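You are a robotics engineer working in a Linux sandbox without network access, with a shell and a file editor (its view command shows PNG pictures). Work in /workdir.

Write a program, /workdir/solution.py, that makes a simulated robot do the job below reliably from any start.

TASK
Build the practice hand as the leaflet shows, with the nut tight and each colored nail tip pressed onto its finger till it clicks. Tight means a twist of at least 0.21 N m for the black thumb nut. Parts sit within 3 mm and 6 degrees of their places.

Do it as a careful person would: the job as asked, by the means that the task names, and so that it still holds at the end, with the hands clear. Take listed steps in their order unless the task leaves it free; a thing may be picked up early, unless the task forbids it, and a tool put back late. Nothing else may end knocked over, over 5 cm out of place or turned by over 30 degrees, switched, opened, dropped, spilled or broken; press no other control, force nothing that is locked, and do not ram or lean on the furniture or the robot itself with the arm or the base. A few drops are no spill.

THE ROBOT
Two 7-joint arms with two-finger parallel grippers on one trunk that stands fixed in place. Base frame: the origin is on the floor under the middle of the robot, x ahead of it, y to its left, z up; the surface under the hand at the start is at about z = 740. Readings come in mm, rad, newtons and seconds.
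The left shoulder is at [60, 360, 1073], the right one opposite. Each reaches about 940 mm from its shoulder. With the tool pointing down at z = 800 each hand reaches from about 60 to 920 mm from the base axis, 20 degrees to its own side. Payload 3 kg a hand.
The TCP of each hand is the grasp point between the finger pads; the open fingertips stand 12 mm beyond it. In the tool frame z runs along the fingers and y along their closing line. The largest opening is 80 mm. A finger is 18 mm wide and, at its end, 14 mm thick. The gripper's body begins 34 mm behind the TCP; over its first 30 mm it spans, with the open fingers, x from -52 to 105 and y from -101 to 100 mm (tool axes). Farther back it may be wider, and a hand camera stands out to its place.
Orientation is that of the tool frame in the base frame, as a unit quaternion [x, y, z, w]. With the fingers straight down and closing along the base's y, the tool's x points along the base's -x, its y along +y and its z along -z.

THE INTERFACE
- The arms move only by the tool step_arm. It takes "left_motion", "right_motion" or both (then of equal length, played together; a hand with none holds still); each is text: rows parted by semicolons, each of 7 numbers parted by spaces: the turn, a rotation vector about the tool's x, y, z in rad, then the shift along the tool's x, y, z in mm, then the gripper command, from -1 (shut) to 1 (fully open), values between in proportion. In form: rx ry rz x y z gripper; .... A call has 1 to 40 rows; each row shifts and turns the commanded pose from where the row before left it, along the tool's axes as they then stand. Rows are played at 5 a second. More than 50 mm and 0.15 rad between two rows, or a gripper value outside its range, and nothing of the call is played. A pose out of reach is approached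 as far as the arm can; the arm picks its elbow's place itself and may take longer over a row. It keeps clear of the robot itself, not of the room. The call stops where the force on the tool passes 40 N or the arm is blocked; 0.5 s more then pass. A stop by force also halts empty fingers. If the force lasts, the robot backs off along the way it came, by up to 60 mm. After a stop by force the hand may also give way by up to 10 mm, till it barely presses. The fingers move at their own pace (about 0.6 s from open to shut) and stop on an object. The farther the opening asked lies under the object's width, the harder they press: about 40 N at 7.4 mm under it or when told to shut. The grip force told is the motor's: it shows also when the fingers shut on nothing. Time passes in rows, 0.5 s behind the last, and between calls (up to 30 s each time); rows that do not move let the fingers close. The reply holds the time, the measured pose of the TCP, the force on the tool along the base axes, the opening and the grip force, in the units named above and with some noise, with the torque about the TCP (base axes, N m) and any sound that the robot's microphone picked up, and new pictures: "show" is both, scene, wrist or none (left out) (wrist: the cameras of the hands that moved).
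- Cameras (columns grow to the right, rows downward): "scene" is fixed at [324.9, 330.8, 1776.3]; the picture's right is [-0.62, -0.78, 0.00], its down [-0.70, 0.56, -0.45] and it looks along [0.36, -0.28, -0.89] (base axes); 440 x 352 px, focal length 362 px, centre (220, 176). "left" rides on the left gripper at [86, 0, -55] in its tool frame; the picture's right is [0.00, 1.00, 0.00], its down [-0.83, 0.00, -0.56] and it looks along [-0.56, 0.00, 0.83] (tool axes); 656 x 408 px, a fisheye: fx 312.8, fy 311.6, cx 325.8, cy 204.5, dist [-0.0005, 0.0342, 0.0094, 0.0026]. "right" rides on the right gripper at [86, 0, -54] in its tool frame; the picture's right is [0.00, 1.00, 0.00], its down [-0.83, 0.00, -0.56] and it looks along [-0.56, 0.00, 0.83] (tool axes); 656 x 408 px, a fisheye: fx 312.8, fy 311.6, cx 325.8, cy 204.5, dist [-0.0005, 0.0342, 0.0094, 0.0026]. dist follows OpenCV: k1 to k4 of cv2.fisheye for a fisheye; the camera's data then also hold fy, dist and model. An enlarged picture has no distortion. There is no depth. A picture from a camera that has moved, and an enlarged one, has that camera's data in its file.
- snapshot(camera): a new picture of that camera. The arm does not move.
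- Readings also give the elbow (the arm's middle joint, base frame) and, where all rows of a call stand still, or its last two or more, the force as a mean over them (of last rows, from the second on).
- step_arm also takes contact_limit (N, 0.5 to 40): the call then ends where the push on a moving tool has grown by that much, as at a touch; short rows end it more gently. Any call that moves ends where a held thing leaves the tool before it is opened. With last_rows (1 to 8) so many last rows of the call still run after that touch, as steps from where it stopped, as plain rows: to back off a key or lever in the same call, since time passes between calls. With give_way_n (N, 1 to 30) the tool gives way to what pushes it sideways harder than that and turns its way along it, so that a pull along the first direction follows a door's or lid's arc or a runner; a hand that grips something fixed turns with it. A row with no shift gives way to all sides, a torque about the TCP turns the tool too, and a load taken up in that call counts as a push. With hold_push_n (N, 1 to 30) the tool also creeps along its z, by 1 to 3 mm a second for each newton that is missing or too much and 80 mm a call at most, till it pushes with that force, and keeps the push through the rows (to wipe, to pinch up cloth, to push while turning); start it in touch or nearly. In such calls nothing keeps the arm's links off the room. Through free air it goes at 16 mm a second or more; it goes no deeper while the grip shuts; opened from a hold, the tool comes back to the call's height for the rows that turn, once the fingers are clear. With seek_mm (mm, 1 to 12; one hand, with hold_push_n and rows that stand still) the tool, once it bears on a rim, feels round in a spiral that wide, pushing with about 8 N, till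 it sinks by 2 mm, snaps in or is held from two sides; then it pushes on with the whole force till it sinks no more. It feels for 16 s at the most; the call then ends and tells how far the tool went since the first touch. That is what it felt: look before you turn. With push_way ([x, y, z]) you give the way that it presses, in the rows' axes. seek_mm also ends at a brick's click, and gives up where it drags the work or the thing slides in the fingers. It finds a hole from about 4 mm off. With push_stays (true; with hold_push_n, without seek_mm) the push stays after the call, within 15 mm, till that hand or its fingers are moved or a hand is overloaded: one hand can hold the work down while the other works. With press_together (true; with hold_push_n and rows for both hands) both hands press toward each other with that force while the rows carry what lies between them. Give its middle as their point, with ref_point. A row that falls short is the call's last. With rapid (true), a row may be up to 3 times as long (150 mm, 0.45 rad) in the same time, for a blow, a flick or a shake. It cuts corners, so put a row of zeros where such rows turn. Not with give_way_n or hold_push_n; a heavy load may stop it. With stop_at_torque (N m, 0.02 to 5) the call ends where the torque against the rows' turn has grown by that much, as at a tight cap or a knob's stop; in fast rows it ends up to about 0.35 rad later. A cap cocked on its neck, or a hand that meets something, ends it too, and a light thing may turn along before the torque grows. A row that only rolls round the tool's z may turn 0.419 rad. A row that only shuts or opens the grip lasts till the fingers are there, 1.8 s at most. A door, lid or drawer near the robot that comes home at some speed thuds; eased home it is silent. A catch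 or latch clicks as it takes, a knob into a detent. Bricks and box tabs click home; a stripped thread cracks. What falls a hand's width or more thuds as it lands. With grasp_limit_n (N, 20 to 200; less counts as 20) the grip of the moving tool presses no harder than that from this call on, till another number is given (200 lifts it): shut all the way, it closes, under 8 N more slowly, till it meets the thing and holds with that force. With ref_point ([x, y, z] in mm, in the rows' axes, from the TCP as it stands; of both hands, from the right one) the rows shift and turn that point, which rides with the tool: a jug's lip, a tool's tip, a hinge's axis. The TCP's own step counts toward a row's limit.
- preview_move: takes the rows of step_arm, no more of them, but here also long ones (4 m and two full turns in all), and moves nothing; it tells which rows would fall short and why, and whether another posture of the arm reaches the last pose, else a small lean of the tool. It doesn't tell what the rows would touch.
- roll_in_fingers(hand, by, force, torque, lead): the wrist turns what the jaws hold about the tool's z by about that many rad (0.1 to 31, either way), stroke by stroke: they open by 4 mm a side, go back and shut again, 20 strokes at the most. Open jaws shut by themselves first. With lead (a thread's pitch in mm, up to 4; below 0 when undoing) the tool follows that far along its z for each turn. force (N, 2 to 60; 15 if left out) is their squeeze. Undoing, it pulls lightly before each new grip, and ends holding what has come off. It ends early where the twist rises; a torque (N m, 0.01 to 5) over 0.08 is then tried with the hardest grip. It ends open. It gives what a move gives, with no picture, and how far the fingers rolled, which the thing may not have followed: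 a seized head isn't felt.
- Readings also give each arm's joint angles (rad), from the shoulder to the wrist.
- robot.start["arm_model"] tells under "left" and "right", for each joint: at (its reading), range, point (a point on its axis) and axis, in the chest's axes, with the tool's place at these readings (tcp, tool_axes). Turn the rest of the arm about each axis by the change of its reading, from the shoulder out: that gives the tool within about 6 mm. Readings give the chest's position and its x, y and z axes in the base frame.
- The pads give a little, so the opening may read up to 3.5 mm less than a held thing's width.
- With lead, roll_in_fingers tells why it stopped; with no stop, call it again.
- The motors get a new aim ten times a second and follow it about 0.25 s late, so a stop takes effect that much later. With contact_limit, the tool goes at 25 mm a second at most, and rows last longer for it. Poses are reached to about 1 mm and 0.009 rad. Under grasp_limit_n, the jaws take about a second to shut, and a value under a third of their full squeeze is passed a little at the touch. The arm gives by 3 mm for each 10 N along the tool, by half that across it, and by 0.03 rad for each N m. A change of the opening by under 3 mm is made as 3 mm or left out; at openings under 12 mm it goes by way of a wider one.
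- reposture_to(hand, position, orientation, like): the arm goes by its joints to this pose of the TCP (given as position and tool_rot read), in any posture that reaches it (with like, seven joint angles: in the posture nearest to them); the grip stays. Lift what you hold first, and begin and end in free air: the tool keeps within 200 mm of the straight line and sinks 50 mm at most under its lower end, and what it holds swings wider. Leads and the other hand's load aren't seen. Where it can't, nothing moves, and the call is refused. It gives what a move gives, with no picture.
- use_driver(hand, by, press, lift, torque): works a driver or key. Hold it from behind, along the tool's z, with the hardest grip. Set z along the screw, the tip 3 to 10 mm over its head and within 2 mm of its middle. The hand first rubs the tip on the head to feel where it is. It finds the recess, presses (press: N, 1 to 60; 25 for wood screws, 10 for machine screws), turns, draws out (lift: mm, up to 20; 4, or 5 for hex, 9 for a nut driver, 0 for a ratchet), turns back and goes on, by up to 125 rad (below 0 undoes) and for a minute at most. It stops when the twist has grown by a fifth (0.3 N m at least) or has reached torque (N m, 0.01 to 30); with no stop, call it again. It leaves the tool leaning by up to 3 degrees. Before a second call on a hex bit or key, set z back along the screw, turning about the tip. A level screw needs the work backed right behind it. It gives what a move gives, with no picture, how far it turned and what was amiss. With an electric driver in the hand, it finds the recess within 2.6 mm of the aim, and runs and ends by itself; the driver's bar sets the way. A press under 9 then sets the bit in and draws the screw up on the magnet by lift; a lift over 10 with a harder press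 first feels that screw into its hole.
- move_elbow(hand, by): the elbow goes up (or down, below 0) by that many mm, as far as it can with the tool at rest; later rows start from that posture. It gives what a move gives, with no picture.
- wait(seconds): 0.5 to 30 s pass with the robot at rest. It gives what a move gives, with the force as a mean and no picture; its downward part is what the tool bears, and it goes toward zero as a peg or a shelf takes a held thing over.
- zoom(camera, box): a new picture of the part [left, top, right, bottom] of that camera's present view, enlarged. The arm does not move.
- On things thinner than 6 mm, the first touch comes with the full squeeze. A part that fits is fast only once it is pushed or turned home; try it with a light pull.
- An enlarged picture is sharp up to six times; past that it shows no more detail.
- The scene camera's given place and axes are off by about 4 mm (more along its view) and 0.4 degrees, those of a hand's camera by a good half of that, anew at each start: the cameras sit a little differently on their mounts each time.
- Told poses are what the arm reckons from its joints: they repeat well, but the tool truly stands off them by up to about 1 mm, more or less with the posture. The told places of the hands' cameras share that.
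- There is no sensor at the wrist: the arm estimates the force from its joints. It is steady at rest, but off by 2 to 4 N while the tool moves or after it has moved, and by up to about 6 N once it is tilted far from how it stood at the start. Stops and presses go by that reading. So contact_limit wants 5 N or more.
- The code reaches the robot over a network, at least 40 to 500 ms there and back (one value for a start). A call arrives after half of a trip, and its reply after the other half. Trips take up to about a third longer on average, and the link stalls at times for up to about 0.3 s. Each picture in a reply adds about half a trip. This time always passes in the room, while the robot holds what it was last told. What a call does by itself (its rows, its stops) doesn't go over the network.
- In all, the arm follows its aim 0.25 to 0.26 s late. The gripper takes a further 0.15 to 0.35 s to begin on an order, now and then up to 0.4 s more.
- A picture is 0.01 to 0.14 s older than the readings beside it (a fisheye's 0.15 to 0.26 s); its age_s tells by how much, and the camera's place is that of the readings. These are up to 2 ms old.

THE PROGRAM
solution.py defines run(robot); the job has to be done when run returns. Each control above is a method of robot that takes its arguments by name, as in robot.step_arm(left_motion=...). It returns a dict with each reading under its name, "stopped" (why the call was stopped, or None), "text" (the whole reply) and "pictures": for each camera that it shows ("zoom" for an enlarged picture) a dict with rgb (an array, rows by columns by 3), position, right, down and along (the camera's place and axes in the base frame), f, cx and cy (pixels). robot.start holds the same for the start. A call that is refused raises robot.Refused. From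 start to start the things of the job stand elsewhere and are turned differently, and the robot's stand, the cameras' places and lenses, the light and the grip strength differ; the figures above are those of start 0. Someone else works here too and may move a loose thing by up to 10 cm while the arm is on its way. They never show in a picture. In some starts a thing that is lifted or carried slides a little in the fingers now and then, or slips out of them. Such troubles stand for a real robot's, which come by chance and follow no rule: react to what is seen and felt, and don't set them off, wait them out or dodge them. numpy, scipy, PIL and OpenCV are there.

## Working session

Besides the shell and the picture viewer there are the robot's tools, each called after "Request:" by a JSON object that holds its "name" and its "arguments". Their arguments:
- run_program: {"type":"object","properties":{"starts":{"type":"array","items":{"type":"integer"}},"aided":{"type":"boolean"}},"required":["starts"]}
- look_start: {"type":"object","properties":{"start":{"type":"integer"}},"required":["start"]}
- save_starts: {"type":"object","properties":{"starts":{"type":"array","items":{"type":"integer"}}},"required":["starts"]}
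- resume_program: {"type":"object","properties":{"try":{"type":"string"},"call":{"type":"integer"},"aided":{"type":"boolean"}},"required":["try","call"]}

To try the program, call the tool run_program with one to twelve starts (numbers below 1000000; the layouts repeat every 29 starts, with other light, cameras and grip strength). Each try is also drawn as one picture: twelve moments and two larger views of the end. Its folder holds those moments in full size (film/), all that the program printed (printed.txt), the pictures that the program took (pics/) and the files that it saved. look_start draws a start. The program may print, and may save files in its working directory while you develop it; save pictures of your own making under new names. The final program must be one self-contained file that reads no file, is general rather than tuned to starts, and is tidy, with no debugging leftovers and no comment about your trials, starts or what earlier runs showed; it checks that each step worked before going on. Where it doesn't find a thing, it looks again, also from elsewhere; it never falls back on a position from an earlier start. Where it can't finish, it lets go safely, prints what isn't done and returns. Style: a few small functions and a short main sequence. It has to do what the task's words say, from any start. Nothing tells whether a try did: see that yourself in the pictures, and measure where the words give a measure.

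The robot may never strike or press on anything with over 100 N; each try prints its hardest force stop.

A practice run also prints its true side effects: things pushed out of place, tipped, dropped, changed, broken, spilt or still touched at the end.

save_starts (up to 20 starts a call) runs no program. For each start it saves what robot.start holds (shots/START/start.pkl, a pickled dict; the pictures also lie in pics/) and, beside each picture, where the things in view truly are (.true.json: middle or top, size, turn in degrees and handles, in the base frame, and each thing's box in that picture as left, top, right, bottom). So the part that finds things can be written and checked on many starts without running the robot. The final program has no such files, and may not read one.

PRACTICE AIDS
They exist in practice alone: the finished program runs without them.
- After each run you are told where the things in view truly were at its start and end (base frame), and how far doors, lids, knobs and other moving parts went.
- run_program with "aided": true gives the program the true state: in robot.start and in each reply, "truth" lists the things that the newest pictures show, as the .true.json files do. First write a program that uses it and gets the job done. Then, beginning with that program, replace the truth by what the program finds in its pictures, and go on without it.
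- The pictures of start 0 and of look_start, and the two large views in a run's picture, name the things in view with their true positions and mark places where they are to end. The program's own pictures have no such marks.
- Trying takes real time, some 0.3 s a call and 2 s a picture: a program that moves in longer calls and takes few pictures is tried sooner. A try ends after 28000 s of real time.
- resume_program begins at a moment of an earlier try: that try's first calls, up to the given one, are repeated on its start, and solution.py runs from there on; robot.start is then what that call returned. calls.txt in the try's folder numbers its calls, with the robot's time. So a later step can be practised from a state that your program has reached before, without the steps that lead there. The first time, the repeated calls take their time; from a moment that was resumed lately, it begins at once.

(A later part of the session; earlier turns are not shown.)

```bash
cd /workdir; ls; ls src; wc -l src/*.py; cat mk.sh
```

```text
calL.pkl
calL2.pkl
dev.py
devfit.py
exp1.py
fing.pkl
fing2.pkl
fit2.py
fit2_stand.py
fit3.py
fit_cover.py
fit_fing.py
fit_fing2.py
fit_jaw.py
fit_nail.py
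fit_palm.py
fit_stand.py
lay.py
lg.sh
lib0.py
mk.sh
mont.py
nail.pkl
old
pics
pk.py
plan.py
pos8.pkl
runs
shots
solution.py
src
stand.pkl
start0
t1.py
t10.py
t2.py
t3.py
t4.py
t5.py
t6.py
t7.py
t8.py
t9.py
tools.py
track.py
v
vv.py
a_base.py
b_shapes.py
c_fit.py
d_spot.py
e_arm.py
f_bench.py
g_pick.py
h_build.py
x_hooks.py
y_exp.py
y_full.py
   59 src/a_base.py
  209 src/b_shapes.py
  177 src/c_fit.py
   57 src/d_spot.py
  117 src/e_arm.py
  238 src/f_bench.py
  290 src/g_pick.py
  122 src/h_build.py
   60 src/x_hooks.py
   19 src/y_exp.py
   13 src/y_full.py
 1361 total
#!/bin/bash
# mk.sh [extra files]: build solution.py
cat src/[a-w]_*.py "$@" > solution.py; python3 -c "import ast;ast.parse(open('solution.py').read())"
```

```bash
cd /workdir; cat src/a_*.py src/b_*.py src/c_*.py
```

```text
"""Builds the practice hand: palm, five fingers, cover, nut and five nail tips.

Lengths are in mm and angles in degrees.  A pose is a 4x4 matrix.  The pose of a gripper is kept with z up
and x pointing from its camera to its jaws, so that the identity means "straight down, camera on the near side".
"""
from copy import copy
from dataclasses import dataclass, field
from functools import cached_property
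from itertools import islice, product

import cv2
import numpy as np
from numpy.linalg import inv, norm
from scipy.sparse.csgraph import dijkstra
from scipy.spatial import ConvexHull, KDTree, distance_matrix
from scipy.spatial.transform import Rotation


class Failed(Exception):
    """A step that cannot be finished."""


class Lost(Exception):
    """A part is not, or no longer, where it was taken to be; a pose after the reason tells where to look for it."""


# ---------------------------------------------------------------- poses

def frame(x=0, y=0, z=0, rx=0, ry=0, rz=0):
    """The pose made of a shift and a rotation vector."""
    pose = np.eye(4)
    pose[:3, :3] = Rotation.from_rotvec([rx, ry, rz], degrees=True).as_matrix()
    pose[:3, 3] = x, y, z
    return pose


def vector(pose):
    """The six numbers that frame() makes this pose from."""
    return np.r_[pose[:3, 3], Rotation.from_matrix(pose[:3, :3]).as_rotvec(degrees=True)]


def apply(pose, points):
    return np.asarray(points, float) @ pose[:3, :3].T + pose[:3, 3]


def heading(pose):
    return np.degrees(np.arctan2(pose[1, 0] - pose[0, 1], pose[0, 0] + pose[1, 1]))


def wrap(angle):
    return (angle + 180) % 360 - 180


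def raised(pose, by):
    return frame(z=by) @ pose


TOOL = frame(ry=180)
CAMERA = np.array([[0, .8269, .5623, -85.6], [1, 0, 0, 0], [0, .5623, -.8269, 54.5], [0, 0, 0, 1]])


# ---------------------------------------------------------------- shapes (z = 0 is a part's underside)

@dataclass
class Finger:
    colour: str     # of its T and of its slot's floor
    nail: str       # colour of the nail tip that it gets
    slot: tuple     # x, y and direction of its slot's mouth in the palm
    splay: float    # angle between its T and its body
    length: float
    radius: float

    @property
    def peg(self):
        return 3.3 - self.length


FINGERS = {
    'index': Finger('blue', 'red', (-46, 31.5, 0), -22, 65.7, 8.7),
    'thumb': Finger('white', 'teal', (-6, 43, -90), 32, 51.9, 9.3),
    'little': Finger('black', 'orange', (-46, -31.5, 0), 27, 53.9, 8.0),
    'ring': Finger('yellow', 'purple', (-46, -10.5, 0), 10, 67.7, 8.7),
    'middle': Finger('green', 'pink', (-46, 10.5, 0), -6, 73.9, 8.7),
}
NAILS = {finger.nail: name for name, finger in FINGERS.items()}
PALM_TOP, COVER_TOP, NUT_HEIGHT, STUD_TOP, PAD_TOP, NAIL_BED = 18, 31, 16, 43.5, 4.5, 12.5
STAND_HEIGHT, POST_HEIGHT = 22, 18.2


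@dataclass
class Shape:
    lines: list = field(default_factory=list)    # polylines along sharp edges
    solids: list = field(default_factory=list)   # convex pieces whose outlines show
    blocks: list = field(default_factory=list)   # convex pieces that only hide things
    marks: list = field(default_factory=list)    # (colour, points): how it looks from above

    def __post_init__(self):
        self.hulls = [ConvexHull(piece) for piece in self.solids + self.blocks]

    @cached_property
    def cloud(self):
        """Points all over the surface, to keep the gripper away from."""
        points = []
        for hull in self.hulls:
            step = max(3, np.ptp(hull.points, axis=0).max() / 30)
            for triangle in hull.points[hull.simplices]:
                n = int(np.ptp(triangle, axis=0).max() / step) + 1
                points.append(np.array([(a, b, n - a - b) for a in range(n + 1) for b in range(n + 1 - a)]) @ triangle / n)
        points = np.vstack(points)
        return points[np.unique(np.round(points / 2), axis=0, return_index=True)[1]]

    @cached_property
    def middle(self):
        return (self.cloud.min(0) + self.cloud.max(0)) / 2

    def rolled(self, angle):
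        """The turn about its long axis."""
        return frame(z=self.middle[2], rx=angle) @ frame(z=-self.middle[2])


def level(xy, z):
    return np.c_[np.array(xy, float), np.full(len(xy), z)]


def circle(x, radius, z, n=32):
    turn = np.linspace(0, 2 * np.pi, n + 1)
    return level(np.c_[x + radius * np.cos(turn), radius * np.sin(turn)], z)


def lathe(x, *profile):
    return np.vstack([circle(x, radius, z) for radius, z in profile])


def box(xs, ys, zs, radius=0):
    """Corners of a box, rounded off if a radius is given."""
    arc = np.radians([0, 30, 60, 90])
    ball = np.array([[np.cos(a) * np.cos(b), np.cos(a) * np.sin(b), np.sin(a)] for a in arc for b in arc])
    corners = zip(product(xs, ys, zs), product((-1, 1), repeat=3))
    return np.unique(np.vstack([corner + radius * (ball - 1) * side for corner, side in corners]), axis=0)


def grid(xs, ys, z, step):
    return level(list(product(*(np.linspace(a, b, int(abs(b - a) / step) + 2) for a, b in (xs, ys)))), z)


def section(x, half_width, middle, half_height, squareness, arc):
    turn = np.radians(np.arange(0, arc + 1, 15))
    y, z = (np.sign(v) * abs(v) ** squareness for v in (np.cos(turn), np.sin(turn)))
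    return np.c_[np.full(len(turn), x), half_width * y, middle + half_height * z]


def tee(start, play):
    """Outline of a finger's T, or with some play of its slot."""
    side = [(start, 4 + play), (9 - play, 4 + play), (9 - play, 7 + play), (18 + play, 7 + play)]
    return side + [(x, -y) for x, y in side[::-1]]


def slot_pose(name):
    x, y, turn = FINGERS[name].slot
    return frame(x, y, rz=turn)


PALM_BODY = np.array([(22, 25.5), (12.5, 41), (9, 43), (-42, 43), (-45, 42.3), (-46, 40), (-46, -40), (-45, -42.3),
                      (-42, -43), (-20, -43), (1, -39.6), (4.5, -38.4), (21.5, -25.5)])
PALM_WRIST = np.array([(22, -25), (50.5, -25), (53.3, -23.7), (54, -21), (54, 21), (53.3, 23.7), (50.5, 25), (22, 25)])


def slab(*profile):
    """The two convex halves of the palm's outline, drawn in by (inset, z)."""
    halves = [PALM_BODY, np.vstack([PALM_WRIST, [(5, 25), (5, -25)]])]
    return [np.vstack([level(xy - inset * (2 * xy - xy.min(0) - xy.max(0)) / np.ptp(xy, axis=0), z)
                       for inset, z in profile]) for xy in halves]


def slab_marks(z):
    inner = np.vstack([grid((-20, 6), (-30, 16), z, 14), grid((20, 47), (-18, 18), z, 20), [(-22, 36, z), (7, 36, z)]])
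    outer = [(30, 37), (45, 37), (30, -37), (45, -37), (66, 12), (66, -12), (-58, 30), (-58, 0), (-58, -30),
             (-30, 55), (0, 55), (-30, -55), (0, -52)]
    return [('skin', inner), ('table', level(outer, z))]


def palm_shape():
    slots = {name: apply(slot_pose(name), level(tee(0, .45), PALM_TOP)) for name in FINGERS}
    order = [slots[name] for name in ('index', 'middle', 'ring', 'little')]
    body, wrist = level(PALM_BODY, PALM_TOP), level(PALM_WRIST, PALM_TOP)
    outline = np.vstack([body[:3], slots['thumb'], body[3:6], *order, body[6:], wrist])
    floors = np.array([apply(slot_pose(name), (13, 0, 13)) for name in FINGERS])
    return Shape(lines=[outline, circle(0, 4.4, PALM_TOP), circle(34, 4, PALM_TOP)],
                 blocks=slab((3, 0), (1, 8), (1, PALM_TOP - 1)), marks=slab_marks(13) + [('not skin', floors)])


def cover_shape():
    top = COVER_TOP - PALM_TOP
    floors = np.array([apply(slot_pose(name), (13, 0, 8)) for name in FINGERS])
    return Shape(lines=[circle(0, 4.4, top), circle(34, 4, top)], marks=slab_marks(8) + [('skin', floors)],
                 solids=slab((0, 0), (0, 4.5), (1.1, 8), (3.6, 11), (7, top)))


def finger_shape(finger):
    turn, n = frame(rz=-finger.splay), finger.length
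    stations = [0, 1.5, 6, .25 * n, .385 * n, .53 * n, n - 22, n - 17.5, n - 5.7, n - 1.5, n]
    widths = [.71, .91, 1, .96, 1.01, .91, .93, .86, .83, .65, .41]
    tops = [12.5, 15.5, 17.7, 16.6, 17.6, 15.8, 15.5, NAIL_BED, NAIL_BED, 11, 9]
    bottoms = [0] * 9 + [.8, 3.7]
    rings = [section(-5 - x, w * finger.radius, (top + low) / 2, (top - low) / 2, .75, 345)
             for x, w, top, low in zip(stations, widths, tops, bottoms)]
    body = [np.vstack(rings[a:b + 1]) for a, b in ((0, 3), (3, 5), (5, 7), (7, 10))]
    peg, foot = lathe(finger.peg, (2.2, NAIL_BED), (2.2, 15.4), (1.5, 16.4)), lathe(-2 - n, (3.5, 0), (4, 6))
    beside = np.vstack([grid((-n, -10), (-20, 20), 9, 41), [(-n - 16, 0, 9)]])
    return Shape(lines=[apply(turn, level(tee(1, 0), 13.6))],
                 solids=body + [peg, foot, apply(turn, box((9, 18), (-7, 7), (7.5, 13.6)))],
                 blocks=[apply(turn, box((0, 17), (-4, 4), (7.5, 13.6)))],
                 marks=[('skin', grid((-n + 2, -10), (-3, 3), 9, 10)), ('table', beside),
                        (finger.colour, apply(turn, grid((8, 15), (-2.5, 2.5), 9, 4)))])


def nail_shape(colour):
    """The origin is the socket's mouth; the pointed end lies toward -x."""
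    stations = [(7.4, 5.45, 5.15), (5.9, 7.5, 7.1), (0, 7.85, 7.65), (-8.9, 7.75, 7.4), (-15.3, 6.1, 5.7), (-19.1, 3.15, 3.6),
                (-20.35, .7, 2.1)]
    rim = [(x, w) for x, w, _ in stations]
    return Shape(lines=[circle(0, 2.45, 0), level(rim + [(x, -w) for x, w in rim[::-1]] + rim[:1], 0)],
                 solids=[np.vstack([section(x, w, 0, top, .6, 180) for x, w, top in stations])],
                 marks=[(colour, grid((-14, 4), (-4, 4), 4, 5)),
                        ('not ' + colour, np.vstack([grid((-15, 3), (-14, 14), 4, 29), [(-28, 0, 4), (15, 0, 4)]]))])


def nut_shape():
    return Shape(lines=[circle(0, 4.35, NUT_HEIGHT), circle(0, 15, NUT_HEIGHT)],
                 solids=[lathe(0, (15, 0), (15.8, 1), (15.8, NUT_HEIGHT - 1), (15, NUT_HEIGHT))],
                 marks=[('black', circle(0, 10, 8, 12)), ('table', circle(0, 28, 8, 12))])


def stand_shape():
    """The origin is the stud's foot on the block; x points to the wrist and y to the thumb."""
    rests = [((-128, -72), (-72, 72)), ((-54.1, -14), (65.9, 104.1))]
    plate = np.vstack([grid((-60, 50), (-70, -40), 0, 35), grid((5, 50), (45, 98), 0, 35), [(-105, 95, 0)]])
    return Shape(solids=[lathe(0, (3.8, 0), (3.97, STUD_TOP - 1.4), (2.95, STUD_TOP)),
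                         lathe(34, (3.5, 0), (3.5, 26), (2.3, 27.5)), box((-134, 62), (-84, 112), (-30, -11.8), 3.4),
                         *(box(xs, ys, (-20, PAD_TOP), 3.6) for xs, ys in rests)],
                 blocks=[box((-26, 46), (-20, 20), (-12, 0)), box((-136, 64), (-86, 114), (-32, -21))],
                 marks=[('black', grid((-121, -79), (-64, 64), 0, 30)), ('black', grid((-46, -22), (74, 96), 0, 15)),
                        ('white', plate)])


def leaflet_shape():
    """The origin is the middle of the foot of the sheet, which leans back toward +x."""
    rim = np.array([(145, 210, 260), (0, 210, 0), (0, -210, 0), (145, -210, 260)])
    ahead = np.vstack([grid((-16, -12), (-200, 200), 0, 50), grid((-8, 4), (-228, 228), 0, 500)])
    return Shape(lines=[rim], blocks=[np.vstack([rim + (2, 0, 0), [(193, 210, 0), (193, -210, 0)]])],
                 marks=[('white', grid((8, 20), (-190, 190), 0, 40)), ('table', ahead)])


def jaws_shape(opening):
    """The black pads' edges and the white fingers behind them, in the gripper's frame."""
    lines, blocks = [], []
    for side in (1, -1):
        place = frame(y=side * opening / 2) @ np.diag([1, side, 1, 1])
        lines += [apply(place, line) for line in JAW_LINES]
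        blocks += [apply(place, box((-8.4, 8.4), (0, 14), (-9.5, 5.3))),
                   apply(place, np.vstack([box((-9, 9), (10.5, 15), (3, 5)), box((-10, 10), (24, 38), (27, 40))]))]
    return Shape(lines=lines, blocks=blocks)


JAW_LINES = [[(-8.85, 9.6, 5.6), (-8.4, 9, -9.9), (-8.4, 1.5, -9.9)], [(8.85, 1, 5.6), (8.85, 8, 5.6), (-8.85, 8.45, 5.6)]]
SHAPES = {'leaflet': leaflet_shape(), 'stand': stand_shape(), 'palm': palm_shape(), 'cover': cover_shape(), 'nut': nut_shape(),
          **{name: finger_shape(finger) for name, finger in FINGERS.items()},
          **{colour: nail_shape(colour) for colour in NAILS}}


# ---------------------------------------------------------------- fitting shapes to pictures

@dataclass(eq=False)
class Body:
    shape: Shape
    pose: np.ndarray
    doubt: tuple = (0,) * 6   # how far the pose may be off, along and about its own axes
    support: float = 0        # share of its edges that the last fit found in the pictures


class View:
    """A picture from a hand's camera, which sits on the gripper as the body `mount` says."""

    def __init__(self, picture, tcp, mount):
        self.picture, self.mount = picture, mount
        axes = np.column_stack([picture[axis] for axis in ('right', 'down', 'along')])
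        self.gripper = frame(*tcp)
        self.gripper[:3, :3] = Rotation.from_matrix(axes @ CAMERA[:3, :3].T).as_matrix()
        self.rgb = cv2.GaussianBlur(np.asarray(picture['rgb'], np.float32), (0, 0), 1)
        self.image = 1.6 * self.rgb - self.rgb.mean(2, keepdims=True)   # makes more of hue than of shadows
        self.colours = {}

    @property
    def camera(self):
        return self.gripper @ self.mount.pose

    def pixels(self, points):
        return project(self.picture, apply(inv(self.camera), points))

    def inside(self, pixels):
        return np.all((pixels > 6) & (pixels < np.array(self.image.shape[1::-1]) - 7), axis=-1)


def project(lens, points):
    """Pixels of points given in the camera's frame."""
    flat = points[..., :2] / np.maximum(points[..., 2:], 1)
    if lens.get('model') == 'fisheye':
        radius = norm(flat, axis=-1, keepdims=True) + 1e-9
        angle = np.arctan(radius)
        flat = flat / radius * angle * np.polyval([*lens['dist'][::-1], 1], angle ** 2)
    return flat * (lens['f'], lens.get('fy', lens['f'])) + (lens['cx'] - .5, lens['cy'] - .5)


def hidden(points, eye, hull, margin):
    """Which points the convex hull, grown by the margin, hides from the eye."""
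    height = points @ hull.equations[:, :3].T + hull.equations[:, 3] - margin
    slope = (eye - points) @ hull.equations[:, :3].T
    crossing = -height / np.where(abs(slope) < 1e-9, 1e-9, slope)
    return np.where(slope < 0, crossing, 0).max(1).clip(0) < np.where(slope >= 0, crossing, 1).min(1).clip(None, 1)


def edges(view, body, bodies):
    """Points along the body's visible edges and the edges' directions, in the body's frame."""
    eye = (inv(body.pose) @ view.camera)[:3, 3]
    pieces = [np.stack([line[:-1], line[1:]], 1) for line in body.shape.lines]
    for hull in body.shape.hulls[:len(body.shape.solids)]:
        lit = hull.equations @ [*eye, 1] > 0
        face, k = np.nonzero(lit[:, None] & ~lit[hull.neighbors])
        pieces.append(hull.points[np.c_[hull.simplices[face, k - 1], hull.simplices[face, k - 2]]])
    ends = np.vstack(pieces)
    owner = np.repeat(np.arange(len(pieces)) - len(body.shape.lines), [len(piece) for piece in pieces])
    along = ends[:, 1] - ends[:, 0]
    span = norm(along, axis=1) / norm(ends.mean(1) - eye, axis=1) * view.picture['f'] + 1e-9
    marks = np.arange(3, span.sum(), 6)
    k = np.searchsorted(span.cumsum(), marks)
    points = ends[k, 1] - along[k] * ((span.cumsum()[k] - marks) / span[k])[:, None]
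    seen = view.inside(view.pixels(apply(body.pose, points)))
    for other in bodies:
        across = inv(other.pose) @ body.pose
        for index, hull in enumerate(other.shape.hulls):
            own = (owner[k][seen, None] < 0) | (owner[k][seen, None] == index)
            margin = np.where(own, -.3, .1) if other is body else .7
            seen[seen] = ~hidden(apply(across, points[seen]), apply(across, eye), hull, margin)
    return points[seen], along[k][seen] / norm(along[k][seen], axis=1, keepdims=True)


def normals(view, body, points, along):
    pixels = view.pixels(apply(body.pose, points))
    way = view.pixels(apply(body.pose, points + .01 * along)) - pixels
    return pixels, way[:, ::-1] * (-1, 1) / (norm(way, axis=1, keepdims=True) + 1e-12)


def sensitivity(view, pose, points):
    """How the pixels of points given in this pose's frame move with each of the pose's six numbers."""
    still = view.pixels(apply(pose, points))
    return np.stack([view.pixels(apply(pose @ frame(*step), points)) - still for step in np.eye(6) * .01], 2) / .01


def nearest_edges(view, pixels, normal, reach):
    """How far along each normal the picture has an edge; nan where it has none."""
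    steps = np.arange(-reach - 2, reach + 3)
    strip = pixels[:, None] + normal[:, None] * steps[:, None]
    sideways = 2 * (normal[:, ::-1] * (-1, 1))[:, None]
    colour = sum(cv2.remap(view.image, (strip + k * sideways).astype(np.float32), None, cv2.INTER_LINEAR,
                           borderMode=cv2.BORDER_REPLICATE) for k in (-1, 0, 1)) / 3
    slope = norm(colour[:, 2:] - colour[:, :-2], axis=2) / 2
    peak = (slope[:, 1:-1] >= slope[:, 2:]) & (slope[:, 1:-1] >= slope[:, :-2])
    merit = np.sqrt(slope[:, 1:-1]) * peak * np.exp(-.5 * (steps[2:-2] / reach) ** 2)
    best = merit.argmax(1)
    a, b, c = (slope[np.arange(len(best)), best + k] for k in range(3))
    offset = best - reach + np.clip(.5 * (a - c) / (a - 2 * b + c - 1e-9), -.5, .5)
    return np.where((merit.max(1) > 0) & (b > 1), offset, np.nan)


def search(view, body, bodies):
    """Moves the body, within its doubt, to where its edges lie best along the picture's."""
    slope = cv2.Sobel(view.image, -1, 1, 0) / 8 + 1j * cv2.Sobel(view.image, -1, 0, 1) / 8
    grain = (slope ** 2).sum(2)
    grain = np.dstack([grain.real, grain.imag]) / (abs(grain)[..., None] + 9)
    dice = np.random.default_rng(0)
    for share in (1, .4, .15):
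        points, along = edges(view, body, bodies)
        if len(points) < 10:
            return
        keep = slice(None, None, len(points) // 250 + 1)
        pixels, normal = normals(view, body, points[keep], along[keep])
        tries = dice.normal(size=(4000, 6)) * body.doubt * share
        tries[0] = 0
        moves = np.einsum('pik,tk->tpi', sensitivity(view, body.pose, points[keep]), tries)
        blurred = cv2.GaussianBlur(grain, (0, 0), np.clip(moves.std() / 5, 1.5, 8))
        found = cv2.remap(blurred, (pixels + moves).astype(np.float32), None, cv2.INTER_LINEAR)
        wanted = (normal @ (1, 1j)) ** 2
        merit = found[..., 0] @ wanted.real + found[..., 1] @ wanted.imag
        body.pose = body.pose @ frame(*tries[merit.argmax()])


def match(view, body, bodies, reach):
    """Linear equations for the body's pose and the camera's mount, in mm, with weights and the share that agrees."""
    points, along = edges(view, body, bodies)
    if len(points) < 10:
        return np.zeros((0, 12)), np.zeros(0), 1
    pixels, normal = normals(view, body, points, along)
    offset = nearest_edges(view, pixels, normal, reach)
    seen = apply(inv(view.camera) @ body.pose, points)
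    moves = np.dstack([sensitivity(view, body.pose, points), -sensitivity(view, view.camera, seen)])
    mm = norm(seen, axis=1) / view.picture['f']
    return np.einsum('pi,pik->pk', normal, moves) * mm[:, None], offset * mm, mm.mean()


def fit(scenes, expected):
    """Refines all doubtful bodies in scenes of (view, bodies); expected holds their likely poses."""
    column = {body: slice(6 * k, 6 * k + 6) for k, body in enumerate(expected)}
    doubt = np.concatenate([body.doubt for body in expected]) + 1e-4
    for reach in (8, 5, 3, 3):
        rows, offsets, scales, weights, agree = [], [], [], [], {body: [] for body in expected}
        for view, bodies in scenes:
            for body in bodies:
                if body in expected or view.mount in expected:
                    moves, offset, mm = match(view, body, bodies, reach)
                    found = np.isfinite(offset)
                    rows.append(np.zeros((found.sum(), len(doubt))))
                    for owner, part in ((body, moves[found, :6]), (view.mount, moves[found, 6:])):
                        if owner in expected:
                            rows[-1][:, column[owner]] = part
                    offsets.append(offset[found])
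                    scales.append(np.full(found.sum(), max(reach / 4 * mm, .15)))
                    weights.append(np.full(found.sum(), 1500 / max(len(offset), 60)))
                    agree.get(body, []).extend(abs(offset) < max(1.2 * mm, .3))
        rows, offsets, scales, weights = map(np.concatenate, (rows, offsets, scales, weights))
        pull = np.concatenate([vector(inv(body.pose) @ pose) for body, pose in expected.items()])
        step = np.zeros(len(doubt))
        for _ in range(5):
            trusted = rows.T * (weights / (1 + ((offsets - rows @ step) / scales) ** 2))
            step = np.linalg.solve(trusted @ rows + np.diag(doubt ** -2), trusted @ offsets + pull / doubt ** 2)
        for body in expected:
            body.pose = body.pose @ frame(*step[column[body]])
            body.support = np.mean(agree[body]) if len(agree[body]) >= 20 else 0


def locate(view, bodies):
    """Finds the doubtful ones among the bodies in one picture; the others only hide things."""
    expected = {body: body.pose for body in bodies if any(body.doubt)}
    for body in expected:
        search(view, body, bodies)
    fit([(view, bodies)], expected)
```

```bash
cd /workdir; cat src/d_*.py src/e_*.py src/f_*.py
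```

```text
# ---------------------------------------------------------------- finding things by their colours

# Logarithms of brightness, red over green and blue over green, each against the table top's.
COLOURS = {'table': (-.05, 0, 0), 'white': (.4, .03, -.05), 'black': (-.9, .02, -.02), 'skin': (0, .27, -.23),
           'blue': (-.4, -.34, .43), 'green': (-.48, -.48, -.55), 'yellow': (-.12, .18, -1), 'red': (-.55, 1, -.05),
           'orange': (-.25, .54, -.7), 'pink': (.2, .29, .04), 'purple': (-.24, .26, .43), 'teal': (-.35, -.65, -.02)}
WORK_AREA = (340, 980), (-660, 740)


def colour_maps(view, table):
    """For each colour, how surely each pixel has it."""
    spots = view.pixels(grid(*WORK_AREA, table, 8))
    column, row = spots[view.inside(spots)].astype(int).T
    logs = np.log(view.rgb + 2) - np.log(np.median(view.rgb[row, column], axis=0) + 2)
    tone = np.dstack([logs.mean(2), logs[..., 0] - logs[..., 1], logs[..., 2] - logs[..., 1]])
    odds = {name: 1 / (1 + (((tone - colour) / (.2, .08, .08)) ** 2).sum(2)) ** 3 for name, colour in COLOURS.items()}
    total = sum(odds.values())
    return {name: (odd / total).astype(np.float32) for name, odd in odds.items()}


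def in_sight(view, points, bodies, margin):
    """Which of the points none of the bodies hides or holds."""
    seen = view.inside(view.pixels(points))
    for body in bodies:
        for hull in body.shape.hulls:
            back = inv(body.pose)
            seen[seen] = ~hidden(apply(back, points[seen]), apply(back, view.camera[:3, 3]), hull, margin)
    return seen


def spot(views, shape, height, bodies, area=WORK_AREA, yaws=range(0, 360, 4)):
    """Up to three (merit, level pose at this height) in which the shape's marks suit all the views, the best first."""
    anchor, cell, pad = shape.marks[0][1].mean(0), 2, 120
    xs, ys = (np.arange(low - pad * cell, high + pad * cell, cell) for low, high in area)
    ground = np.dstack([*np.meshgrid(xs, ys, indexing='ij'), np.full((len(xs), len(ys)), height + anchor[2])])
    plans = np.ones((len(shape.marks), len(xs), len(ys)), np.float32)
    for view in views:
        pixels = view.pixels(ground).astype(np.float32)
        for plan, (colour, _) in zip(plans, shape.marks):
            chance = view.colours[colour.split()[-1]]
            chance = 1 - chance if colour.startswith('not') else chance
            plan *= cv2.remap(chance, pixels, None, cv2.INTER_LINEAR).clip(0) ** (1 / len(views))
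    cells = np.random.default_rng(0).permutation(np.argwhere(plans[0][pad:-pad, pad:-pad] > .5) + pad)
    cells = cells[in_sight(views[0], ground[tuple(cells.T)], bodies, 0)][:12000]
    merits = np.ones((len(yaws), len(cells)))
    for merit, yaw in zip(merits, yaws):
        for plan, (_, points) in zip(plans, shape.marks):
            shifts = np.rint(apply(frame(rz=yaw), points - anchor)[:, :2] / cell).astype(int)
            merit *= plan.ravel()[(cells @ (len(ys), 1))[:, None] + shifts @ (len(ys), 1)].mean(1)
    found = []
    while len(found) < 3 and merits.max(initial=0) > .3:
        turn, best = np.unravel_index(merits.argmax(), merits.shape)
        found.append((merits.max(), frame(*ground[tuple(cells[best])], rz=yaws[turn]) @ frame(*-anchor)))
        merits[:, norm(cells - cells[best], axis=1) * cell < 50] = 0
    return found


# ---------------------------------------------------------------- one arm

TIP = 12.3   # how far the jaws' tips stand beyond the TCP
GRIPPER_BODY = [box((-33, 33), (-101, 101), (34, 100)), box((-105, 52), (-26, 26), (34, 100)),
                box((-70, 70), (-70, 70), (100, 330))]


def jaw_boxes(opening):
    half = opening / 2
    return [piece * (1, side, 1) for side in (1, -1) for piece in (box((-9, 9), (half, half + 14.5), (-TIP, 8)),
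                                                                   box((-11, 11), (half + 8, half + 38), (8, 34)))]


def collides(pose, opening, points, margin):
    """Whether any of the points lies within the margin of the gripper; the jaws get a third of it."""
    local = apply(inv(pose), points[norm(points[:, :2] - pose[:2, 3], axis=1) < 250])
    return any(np.all((local > piece.min(0) - gap) & (local < piece.max(0) + gap), axis=1).any()
               for pieces, gap in ((jaw_boxes(opening), margin / 3), (GRIPPER_BODY, margin)) for piece in pieces)


def lowest(pose, pieces):
    return apply(pose, np.vstack(pieces))[:, 2].min()


class Arm:
    def __init__(self, robot, side):
        self.robot, self.side, self.reply = robot, side, robot.start
        self.outward = 1 if side == 'left' else -1
        self.shoulder = np.add(robot.start['chest position'], robot.start['arm_model'][side]['point'][0])
        self.mount = Body(Shape(), CAMERA)
        self.opening = 80
        self.held = None   # the part in the jaws, with its pose in the gripper's frame
        self.heard = ''

    def read(self, name):
        return self.reply[f'{self.side}_{name}']

    @property
    def pose(self):
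        tool = frame(*self.read('position'))
        tool[:3, :3] = Rotation.from_quat(self.read('tool_rot')).as_matrix()
        return tool @ TOOL

    def wrist_zero(self, pose):
        """The heading at this place in which the last joint is in the middle of its range."""
        x, y, _ = pose[:3, 3] - self.shoulder
        return np.degrees(np.arctan2(y, x)) - 45 * self.outward

    def spare_reach(self, pose):
        """How much farther the arm could stretch; negative also where the wrist cannot turn so."""
        if abs(wrap(heading(pose) - self.wrist_zero(pose))) > 155 or pose[1, 3] * self.outward < -260:
            return -np.inf
        x, y, z = apply(inv(pose), self.shoulder)
        return 711 - np.hypot(np.hypot(x, y) - 88, z - 207)

    def stop(self, pose):
        """The pose as place, tilt and heading, with the heading inside the wrist's range."""
        yaw = self.wrist_zero(pose) + wrap(heading(pose) - self.wrist_zero(pose))
        return np.r_[vector(pose @ frame(rz=-yaw))[:5], yaw]

    def path(self, stops, step):
        """Poses row by row from the present one through these stops."""
        for a, b in zip([self.stop(self.pose), *stops], stops):
            count = int(np.ceil(max(norm((b - a)[:3]) / step, norm((b - a)[3:]) / 7) - .01))
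            for stop in np.linspace(a, b, count + 1)[1:]:
                yield frame(*stop[:5]) @ frame(rz=stop[5])

    def play(self, rows, **options):
        """Plays rows of turns and shifts in the tool's axes; tells whether they ran to their end."""
        for first in range(0, len(rows), 40):
            text = ';'.join(' '.join(f'{value:.5f}' for value in (*row, self.opening / 40 - 1))
                            for row in rows[first:first + 40])
            self.reply = self.robot.step_arm(**{f'{self.side}_motion': text}, **options)
            self.heard += self.reply.get('heard') or ''
            if self.reply['stopped']:
                break
        if self.held and (self.read('finger_force') < 5 or self.read('width') < 5):
            pose, self.held = self.pose @ self.held.pose, None
            raise Lost('it slipped out of the jaws', pose)
        return not self.reply['stopped']

    def move(self, *poses, step=40, **options):
        rows, here = [], self.pose
        for pose in self.path([self.stop(pose) for pose in poses], step):
            shift = vector(inv(here @ TOOL) @ pose @ TOOL)
            rows.append([*np.radians(shift[3:]), *shift[:3]])
            here = pose
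        return self.play(rows + [[0] * 6], **options)

    def set_jaws(self, opening):
        self.opening = min(opening, 80)
        self.play([[0] * 6])

    def let_go(self, opening=0):
        """Opens the jaws, at least a little, and draws them back."""
        self.held = None
        self.set_jaws(max(opening, self.read('width') + 3.5))
        self.move(self.pose @ frame(z=40), step=6)

    def jaws(self):
        return Body(jaws_shape(self.read('width')), self.pose)

    def snapshot(self):
        return View(self.robot.snapshot(camera=self.side)['pictures'][self.side], self.read('position'), self.mount)

    def zoom(self, points=None):
        """An enlarged picture of these points, or of the middle of the view."""
        low, high = np.array([124., 0]), np.array([532., 408])
        if points is not None:
            pixels = project(self.robot.start['pictures'][self.side], apply(inv(self.pose @ self.mount.pose), points))
            pixels = pixels.clip((60, 0), (596, 408))
            middle, half = (pixels.min(0) + pixels.max(0)) / 2, np.clip(np.ptp(pixels, axis=0).max() / 2 + 15, 50, 204)
            low, high = (middle - half).clip(0), np.minimum(middle + half, (656, 408))
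        reply = self.robot.zoom(camera=self.side, box=[*map(float, low), *map(float, high)])
        return View(reply['pictures']['zoom'], self.read('position'), self.mount)


# ---------------------------------------------------------------- the bench: what lies where, and getting about

PARTS = ['palm', *FINGERS, 'cover', 'nut', *NAILS]
RESTS = {**dict.fromkeys(FINGERS, (0, 90, -90, 180)), **dict.fromkeys(NAILS, (0, 180)), 'nut': (0, 90)}   # rolls it can lie in
LOOSE_HEIGHT = 30   # no loose part stands higher


def centre(body):
    return apply(body.pose, body.shape.middle)


def outline(body):
    return apply(body.pose, body.shape.cloud)


def around(point, radius):
    return [(max(low, at - radius), min(high, at + radius)) for at, (low, high) in zip(point, WORK_AREA)]


def likeliest(hits):
    return [pose for _, pose in sorted(hits, key=lambda hit: -hit[0])]


def turned(name, pose):
    """The pose, and for a small part, whose colours tell little of its heading, all others in its place."""
    middle = SHAPES[name].middle
    return [pose @ frame(*middle, rz=turn) @ frame(*-middle) for turn in range(0, 360, 30 if name in NAILS else 360)]


def best_fit(view, shape, poses, doubt, others):
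    """The body that suits the picture best when fitted from each of these poses, or None."""
    bodies = [Body(shape, pose, doubt) for pose in poses]
    for body in bodies:
        locate(view, [body, *others])
    return max(bodies, key=lambda body: body.support, default=None)


def triangulate(part, first, second):
    """Settles the distance of a part that was fitted to the first (view, other bodies) with the second."""
    twin = Body(part.shape, part.pose, (4, 4, 4, 2, 2, 2))
    locate(second[0], [twin, *second[1]])
    eyes = [view.camera[:3, 3] for view, _ in (first, second)]
    rays = np.column_stack([centre(part) - eyes[0], eyes[1] - centre(twin)])
    part.pose = frame(*rays[:, 0] * (np.linalg.lstsq(rays, eyes[1] - eyes[0])[0][0] - 1)) @ part.pose
    fit([(view, [part, *others]) for view, others in (first, second)], {part: part.pose})


class Bench:
    def __init__(self, robot):
        self.arms = [Arm(robot, 'left'), Arm(robot, 'right')]
        self.table = 740
        self.placed = {}                  # the leaflet, the stand and the parts built in so far
        self.guesses = {}                 # where each loose part may lie, the likeliest pose first
        self.upset = set()                # the parts that may not stand upright
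        self.clutter = np.zeros((0, 3))   # points just over the table where something lies

    def known(self, but=None):
        """The things in place, as bodies that a fit leaves where they are."""
        return [Body(body.shape, body.pose) for name, body in self.placed.items() if name != but]

    def assembly(self):
        """Points on the stand and all that is built on it."""
        return np.vstack([outline(body) for name, body in self.placed.items() if name != 'leaflet'])

    def anchor(self, view, hiders):
        """Moves the assembly to where this picture shows the stand: an arm's errors differ from posture to posture."""
        stand = Body(SHAPES['stand'], self.placed['stand'].pose, (1.5, 1.5, 1.5, .01, .01, .4))
        locate(view, [stand, *hiders, *self.known('stand')])
        change = stand.pose @ inv(self.placed['stand'].pose)
        for name in set(self.placed) - {'leaflet'} if stand.support > .6 else ():
            self.placed[name].pose = change @ self.placed[name].pose

    def headroom(self, arm, pose, points):
        """How far the gripper has to rise from this pose for it and its load to pass over what is under them."""
        lifts = [0]
        for piece in (*jaw_boxes(arm.opening), *GRIPPER_BODY, *([outline(arm.held)] if arm.held else [])):
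            corners = apply(pose, piece)
            low, high = corners.min(0), corners.max(0)
            under = np.all((points[:, :2] > low[:2] - 25) & (points[:, :2] < high[:2] + 25), axis=1)
            lifts.append(points[under, 2].max(initial=self.table + LOOSE_HEIGHT) + 10 - low[2])
        return max(lifts)

    def cramped(self, arm, places):
        """How far these places are too near the leaflet, or too far from the shoulder, to turn the gripper freely."""
        ahead = apply(inv(self.placed['leaflet'].pose), places)
        return np.maximum(ahead[:, 0] - ahead[:, 2] / 2 + 105, norm((places - arm.shoulder)[:, :2], axis=1) - 780)

    def detour(self, arm, start, end):
        """Stops on a way that takes the load over as little but bare table as it can."""
        stops = np.vstack([start[:3], end[:3], grid((400, 800), (-550, 550), start[2], 25)])
        things = np.vstack([self.clutter, self.assembly()])
        busy = KDTree(things[:, :2]).query(stops[:, :2])[0] < np.ptp(arm.held.shape.cloud[:, 0]) / 3 + 20
        cost, lengths = 1 + 5 * busy + 50 * (self.cramped(arm, stops) > 0), distance_matrix(stops[:, :2], stops[:, :2]) + .01
        _, onward = dijkstra(lengths * (lengths < 60) * (cost + cost[:, None]), indices=1, return_predecessors=True)
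        way = [0]
        while way[-1] != 1:
            way.append(onward[way[-1]])
        return [np.r_[stops[k, :2], stop[2:]] for k, stop in zip(way, np.linspace(start, end, len(way)))]

    def travel(self, arm, goal):
        """Takes the gripper over everything to the goal."""
        for other in self.arms:
            if other is not arm:
                self.park(other)
        ends = [arm.stop(arm.pose), arm.stop(goal)]
        for end in ends:
            end[0] -= np.clip(self.cramped(arm, end[None, :3])[0], 0, 200)
        step, points = 20 if arm.held else 40, self.assembly()
        route = [arm.pose, *arm.path([*(self.detour(arm, *ends) if arm.held else ends), arm.stop(goal)], step)]
        if not arm.move(*(raised(pose, self.headroom(arm, pose, points)) for pose in route), goal, step=step + 5):
            raise Lost(f'the {arm.side} arm was stopped on its way')

    def park(self, arm, shift=(0, 0)):
        home = frame(460 + shift[0], (420 + shift[1]) * arm.outward, self.table + 350)
        if norm(arm.pose[:3, 3] - home[:3, 3]) > 20:
            up = raised(arm.pose, max(0, self.table + 150 - arm.pose[2, 3]))
            arm.move(up, frame(min(0, 660 - up[0, 3])) @ up, home, step=48)

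    def look(self, arm):
        view = arm.snapshot()
        view.colours = colour_maps(view, self.table)
        return view

    def note_clutter(self, view, area, bodies):
        points = grid(*area, self.table + 9, 3)
        points = points[in_sight(view, points, bodies, 3)]
        column, row = view.pixels(points).round().astype(int).T
        low, high = np.transpose(area)
        outside = np.any((self.clutter[:, :2] < low) | (self.clutter[:, :2] > high), axis=1)
        self.clutter = np.vstack([self.clutter[outside], points[view.colours['table'][row, column] < .2]])

    def survey(self, shift=(0, 0)):
        """Looks over the table with both hands' cameras."""
        for arm in self.arms:
            self.park(arm, shift)
        looks = [(self.look(arm), arm.jaws()) for arm in self.arms]
        for name, height, yaws, doubt in (('leaflet', 0, range(-36, 37, 3), (4, 15, .1, .1, .3, 2)),
                                          ('stand', STAND_HEIGHT, range(0, 360, 4), (5, 7, 1, .01, .01, 2))):
            if name not in self.placed:
                fits = [best_fit(view, SHAPES[name], [pose], doubt, [jaws]) for view, jaws in looks
                        for _, pose in spot([view], SHAPES[name], self.table + height, self.known(), yaws=yaws)]
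                best = max(fits, key=lambda body: body.support, default=None)
                if best is None or best.support < .7:
                    return False
                self.placed[name] = best
        for name in set(PARTS) - set(self.placed):
            height = self.table + POST_HEIGHT * (name in NAILS)
            self.guesses[name] = likeliest(hit for view, jaws in looks
                                           for hit in spot([view], SHAPES[name], height, [jaws, *self.known()]))
        for (view, jaws), side in zip(looks, ((0, WORK_AREA[1][1]), (WORK_AREA[1][0], 0))):
            self.note_clutter(view, (WORK_AREA[0], side), [jaws, *self.known()])
        return True

    def calibrate(self, arm):
        """Finds how the camera sits on the gripper, from the jaws and from the stand seen from two sides."""
        stand, scenes = self.placed['stand'], []
        arm.mount.pose = CAMERA
        for yaw, opening in ((0, 80), (-120 * arm.outward, 40)):
            arm.opening = opening
            self.travel(arm, frame(*apply(stand.pose, (-40, 10, 120)), rz=yaw))
            view, jaws = arm.zoom(), arm.jaws()
            seen = Body(jaws.shape, view.gripper, (2.5, 2.5, 2.5, 0, 0, 0))
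            locate(view, [seen])
            arm.mount.pose = inv(seen.pose) @ view.camera
            jaws.pose, stand.doubt = view.gripper, (3, 3, 2, .01, .01, 1)
            locate(view, [stand, jaws])
            scenes.append((view, [stand, jaws]))
        arm.mount.doubt = (3, 3, 3, .25, .25, .25)
        for _ in range(2):
            fit(scenes, {stand: stand.pose, arm.mount: CAMERA})
        self.table = stand.pose[2, 3] - STAND_HEIGHT
        return min(stand.support, seen.support) > .6

    def vantage(self, point):
        """Takes the nearer arm to where its camera looks down on the point."""
        arm = min(self.arms, key=lambda arm: norm(point[:2] - arm.shoulder[:2]))
        way = (arm.shoulder - point) * (1, 1, 0) / norm((arm.shoulder - point)[:2])
        for back in range(0, 200, 15):
            pose = frame(*back * way) @ frame(point[0] - 25, point[1], self.table + 150)
            if arm.spare_reach(pose) > 0 and not collides(pose, 80, outline(self.placed['leaflet']), 20):
                break
        arm.opening = 80
        self.travel(arm, pose)
        return arm

    def inspect(self, name, guess):
        """Looks from near by for a part that stands upright round where it was thought to be."""
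        shape, point = SHAPES[name], apply(guess, SHAPES[name].middle)
        arm = self.vantage(point)
        view, area, others = self.look(arm), around(point, 130), [arm.jaws(), *self.known()]
        for _, pose in spot([view], shape, guess[2, 3], others, area)[:2]:
            near = arm.zoom(apply(pose, shape.cloud))
            part = best_fit(near, shape, turned(name, pose), (2, 2, .5, .01, .01, 8 if name in NAILS else 3), others)
            if part.support > (.85 if name in NAILS else .6):
                self.note_clutter(view, area, [part, *others])
                return part
        return None

    def examine(self, name, guess):
        """Looks from two places for a part that may have fallen and lie any way up on anything."""
        shape, point = SHAPES[name], apply(guess, SHAPES[name].middle)
        arm = self.vantage(point)
        first, views, area = arm.pose, [self.look(arm)], around(point, 130)
        arm.move(frame(y=np.copysign(75, arm.shoulder[1] - first[1, 3])) @ first)
        views.append(self.look(arm))
        plain = [copy(view) for view in views]
        for view in plain:
            view.colours = {**view.colours, 'table': 1 - view.colours[shape.marks[0][0]]}
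        poses = likeliest(hit for height in range(0, 56, 6) for hit in spot(plain, shape, self.table + height, self.known(), area))
        for _ in range(3):
            if not poses:
                break
            near, others = arm.zoom(apply(poses[0], shape.cloud)), [arm.jaws(), *self.known()]
            starts = [pose @ shape.rolled(roll) for pose in turned(name, poses[0]) for roll in RESTS.get(name, [0])]
            part = best_fit(near, shape, starts, (2.5, 2.5, 2.5, 8, 6, 8 if name in NAILS else 4), others)
            if part.support > .6:
                arm.move(first)
                triangulate(part, (near, others), (arm.zoom(outline(part)), [arm.jaws(), *self.known()]))
                self.note_clutter(views[0], area, [part, arm.jaws(), *self.known()])
                log('EXAMINE',name,vector(part.pose),'sup %.2f'%part.support); truth(name,part.pose)
                return part
            poses = [pose for pose in poses if norm(pose[:2, 3] - poses[0][:2, 3]) > 25]
        return None

    def find(self, name):
        for shift in (None, (0, 0), (110, -130), (-60, -60)):
            if shift is not None:
                self.survey(shift)
                self.guesses[name].append(self.placed['stand'].pose @ frame(-50))
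                self.upset.add(name)
            while self.guesses[name]:
                part = (self.examine if name in self.upset else self.inspect)(name, self.guesses[name].pop(0))
                if part:
                    self.guesses[name].insert(0, part.pose)
                    return part
        raise Failed('it is nowhere to be seen')
```

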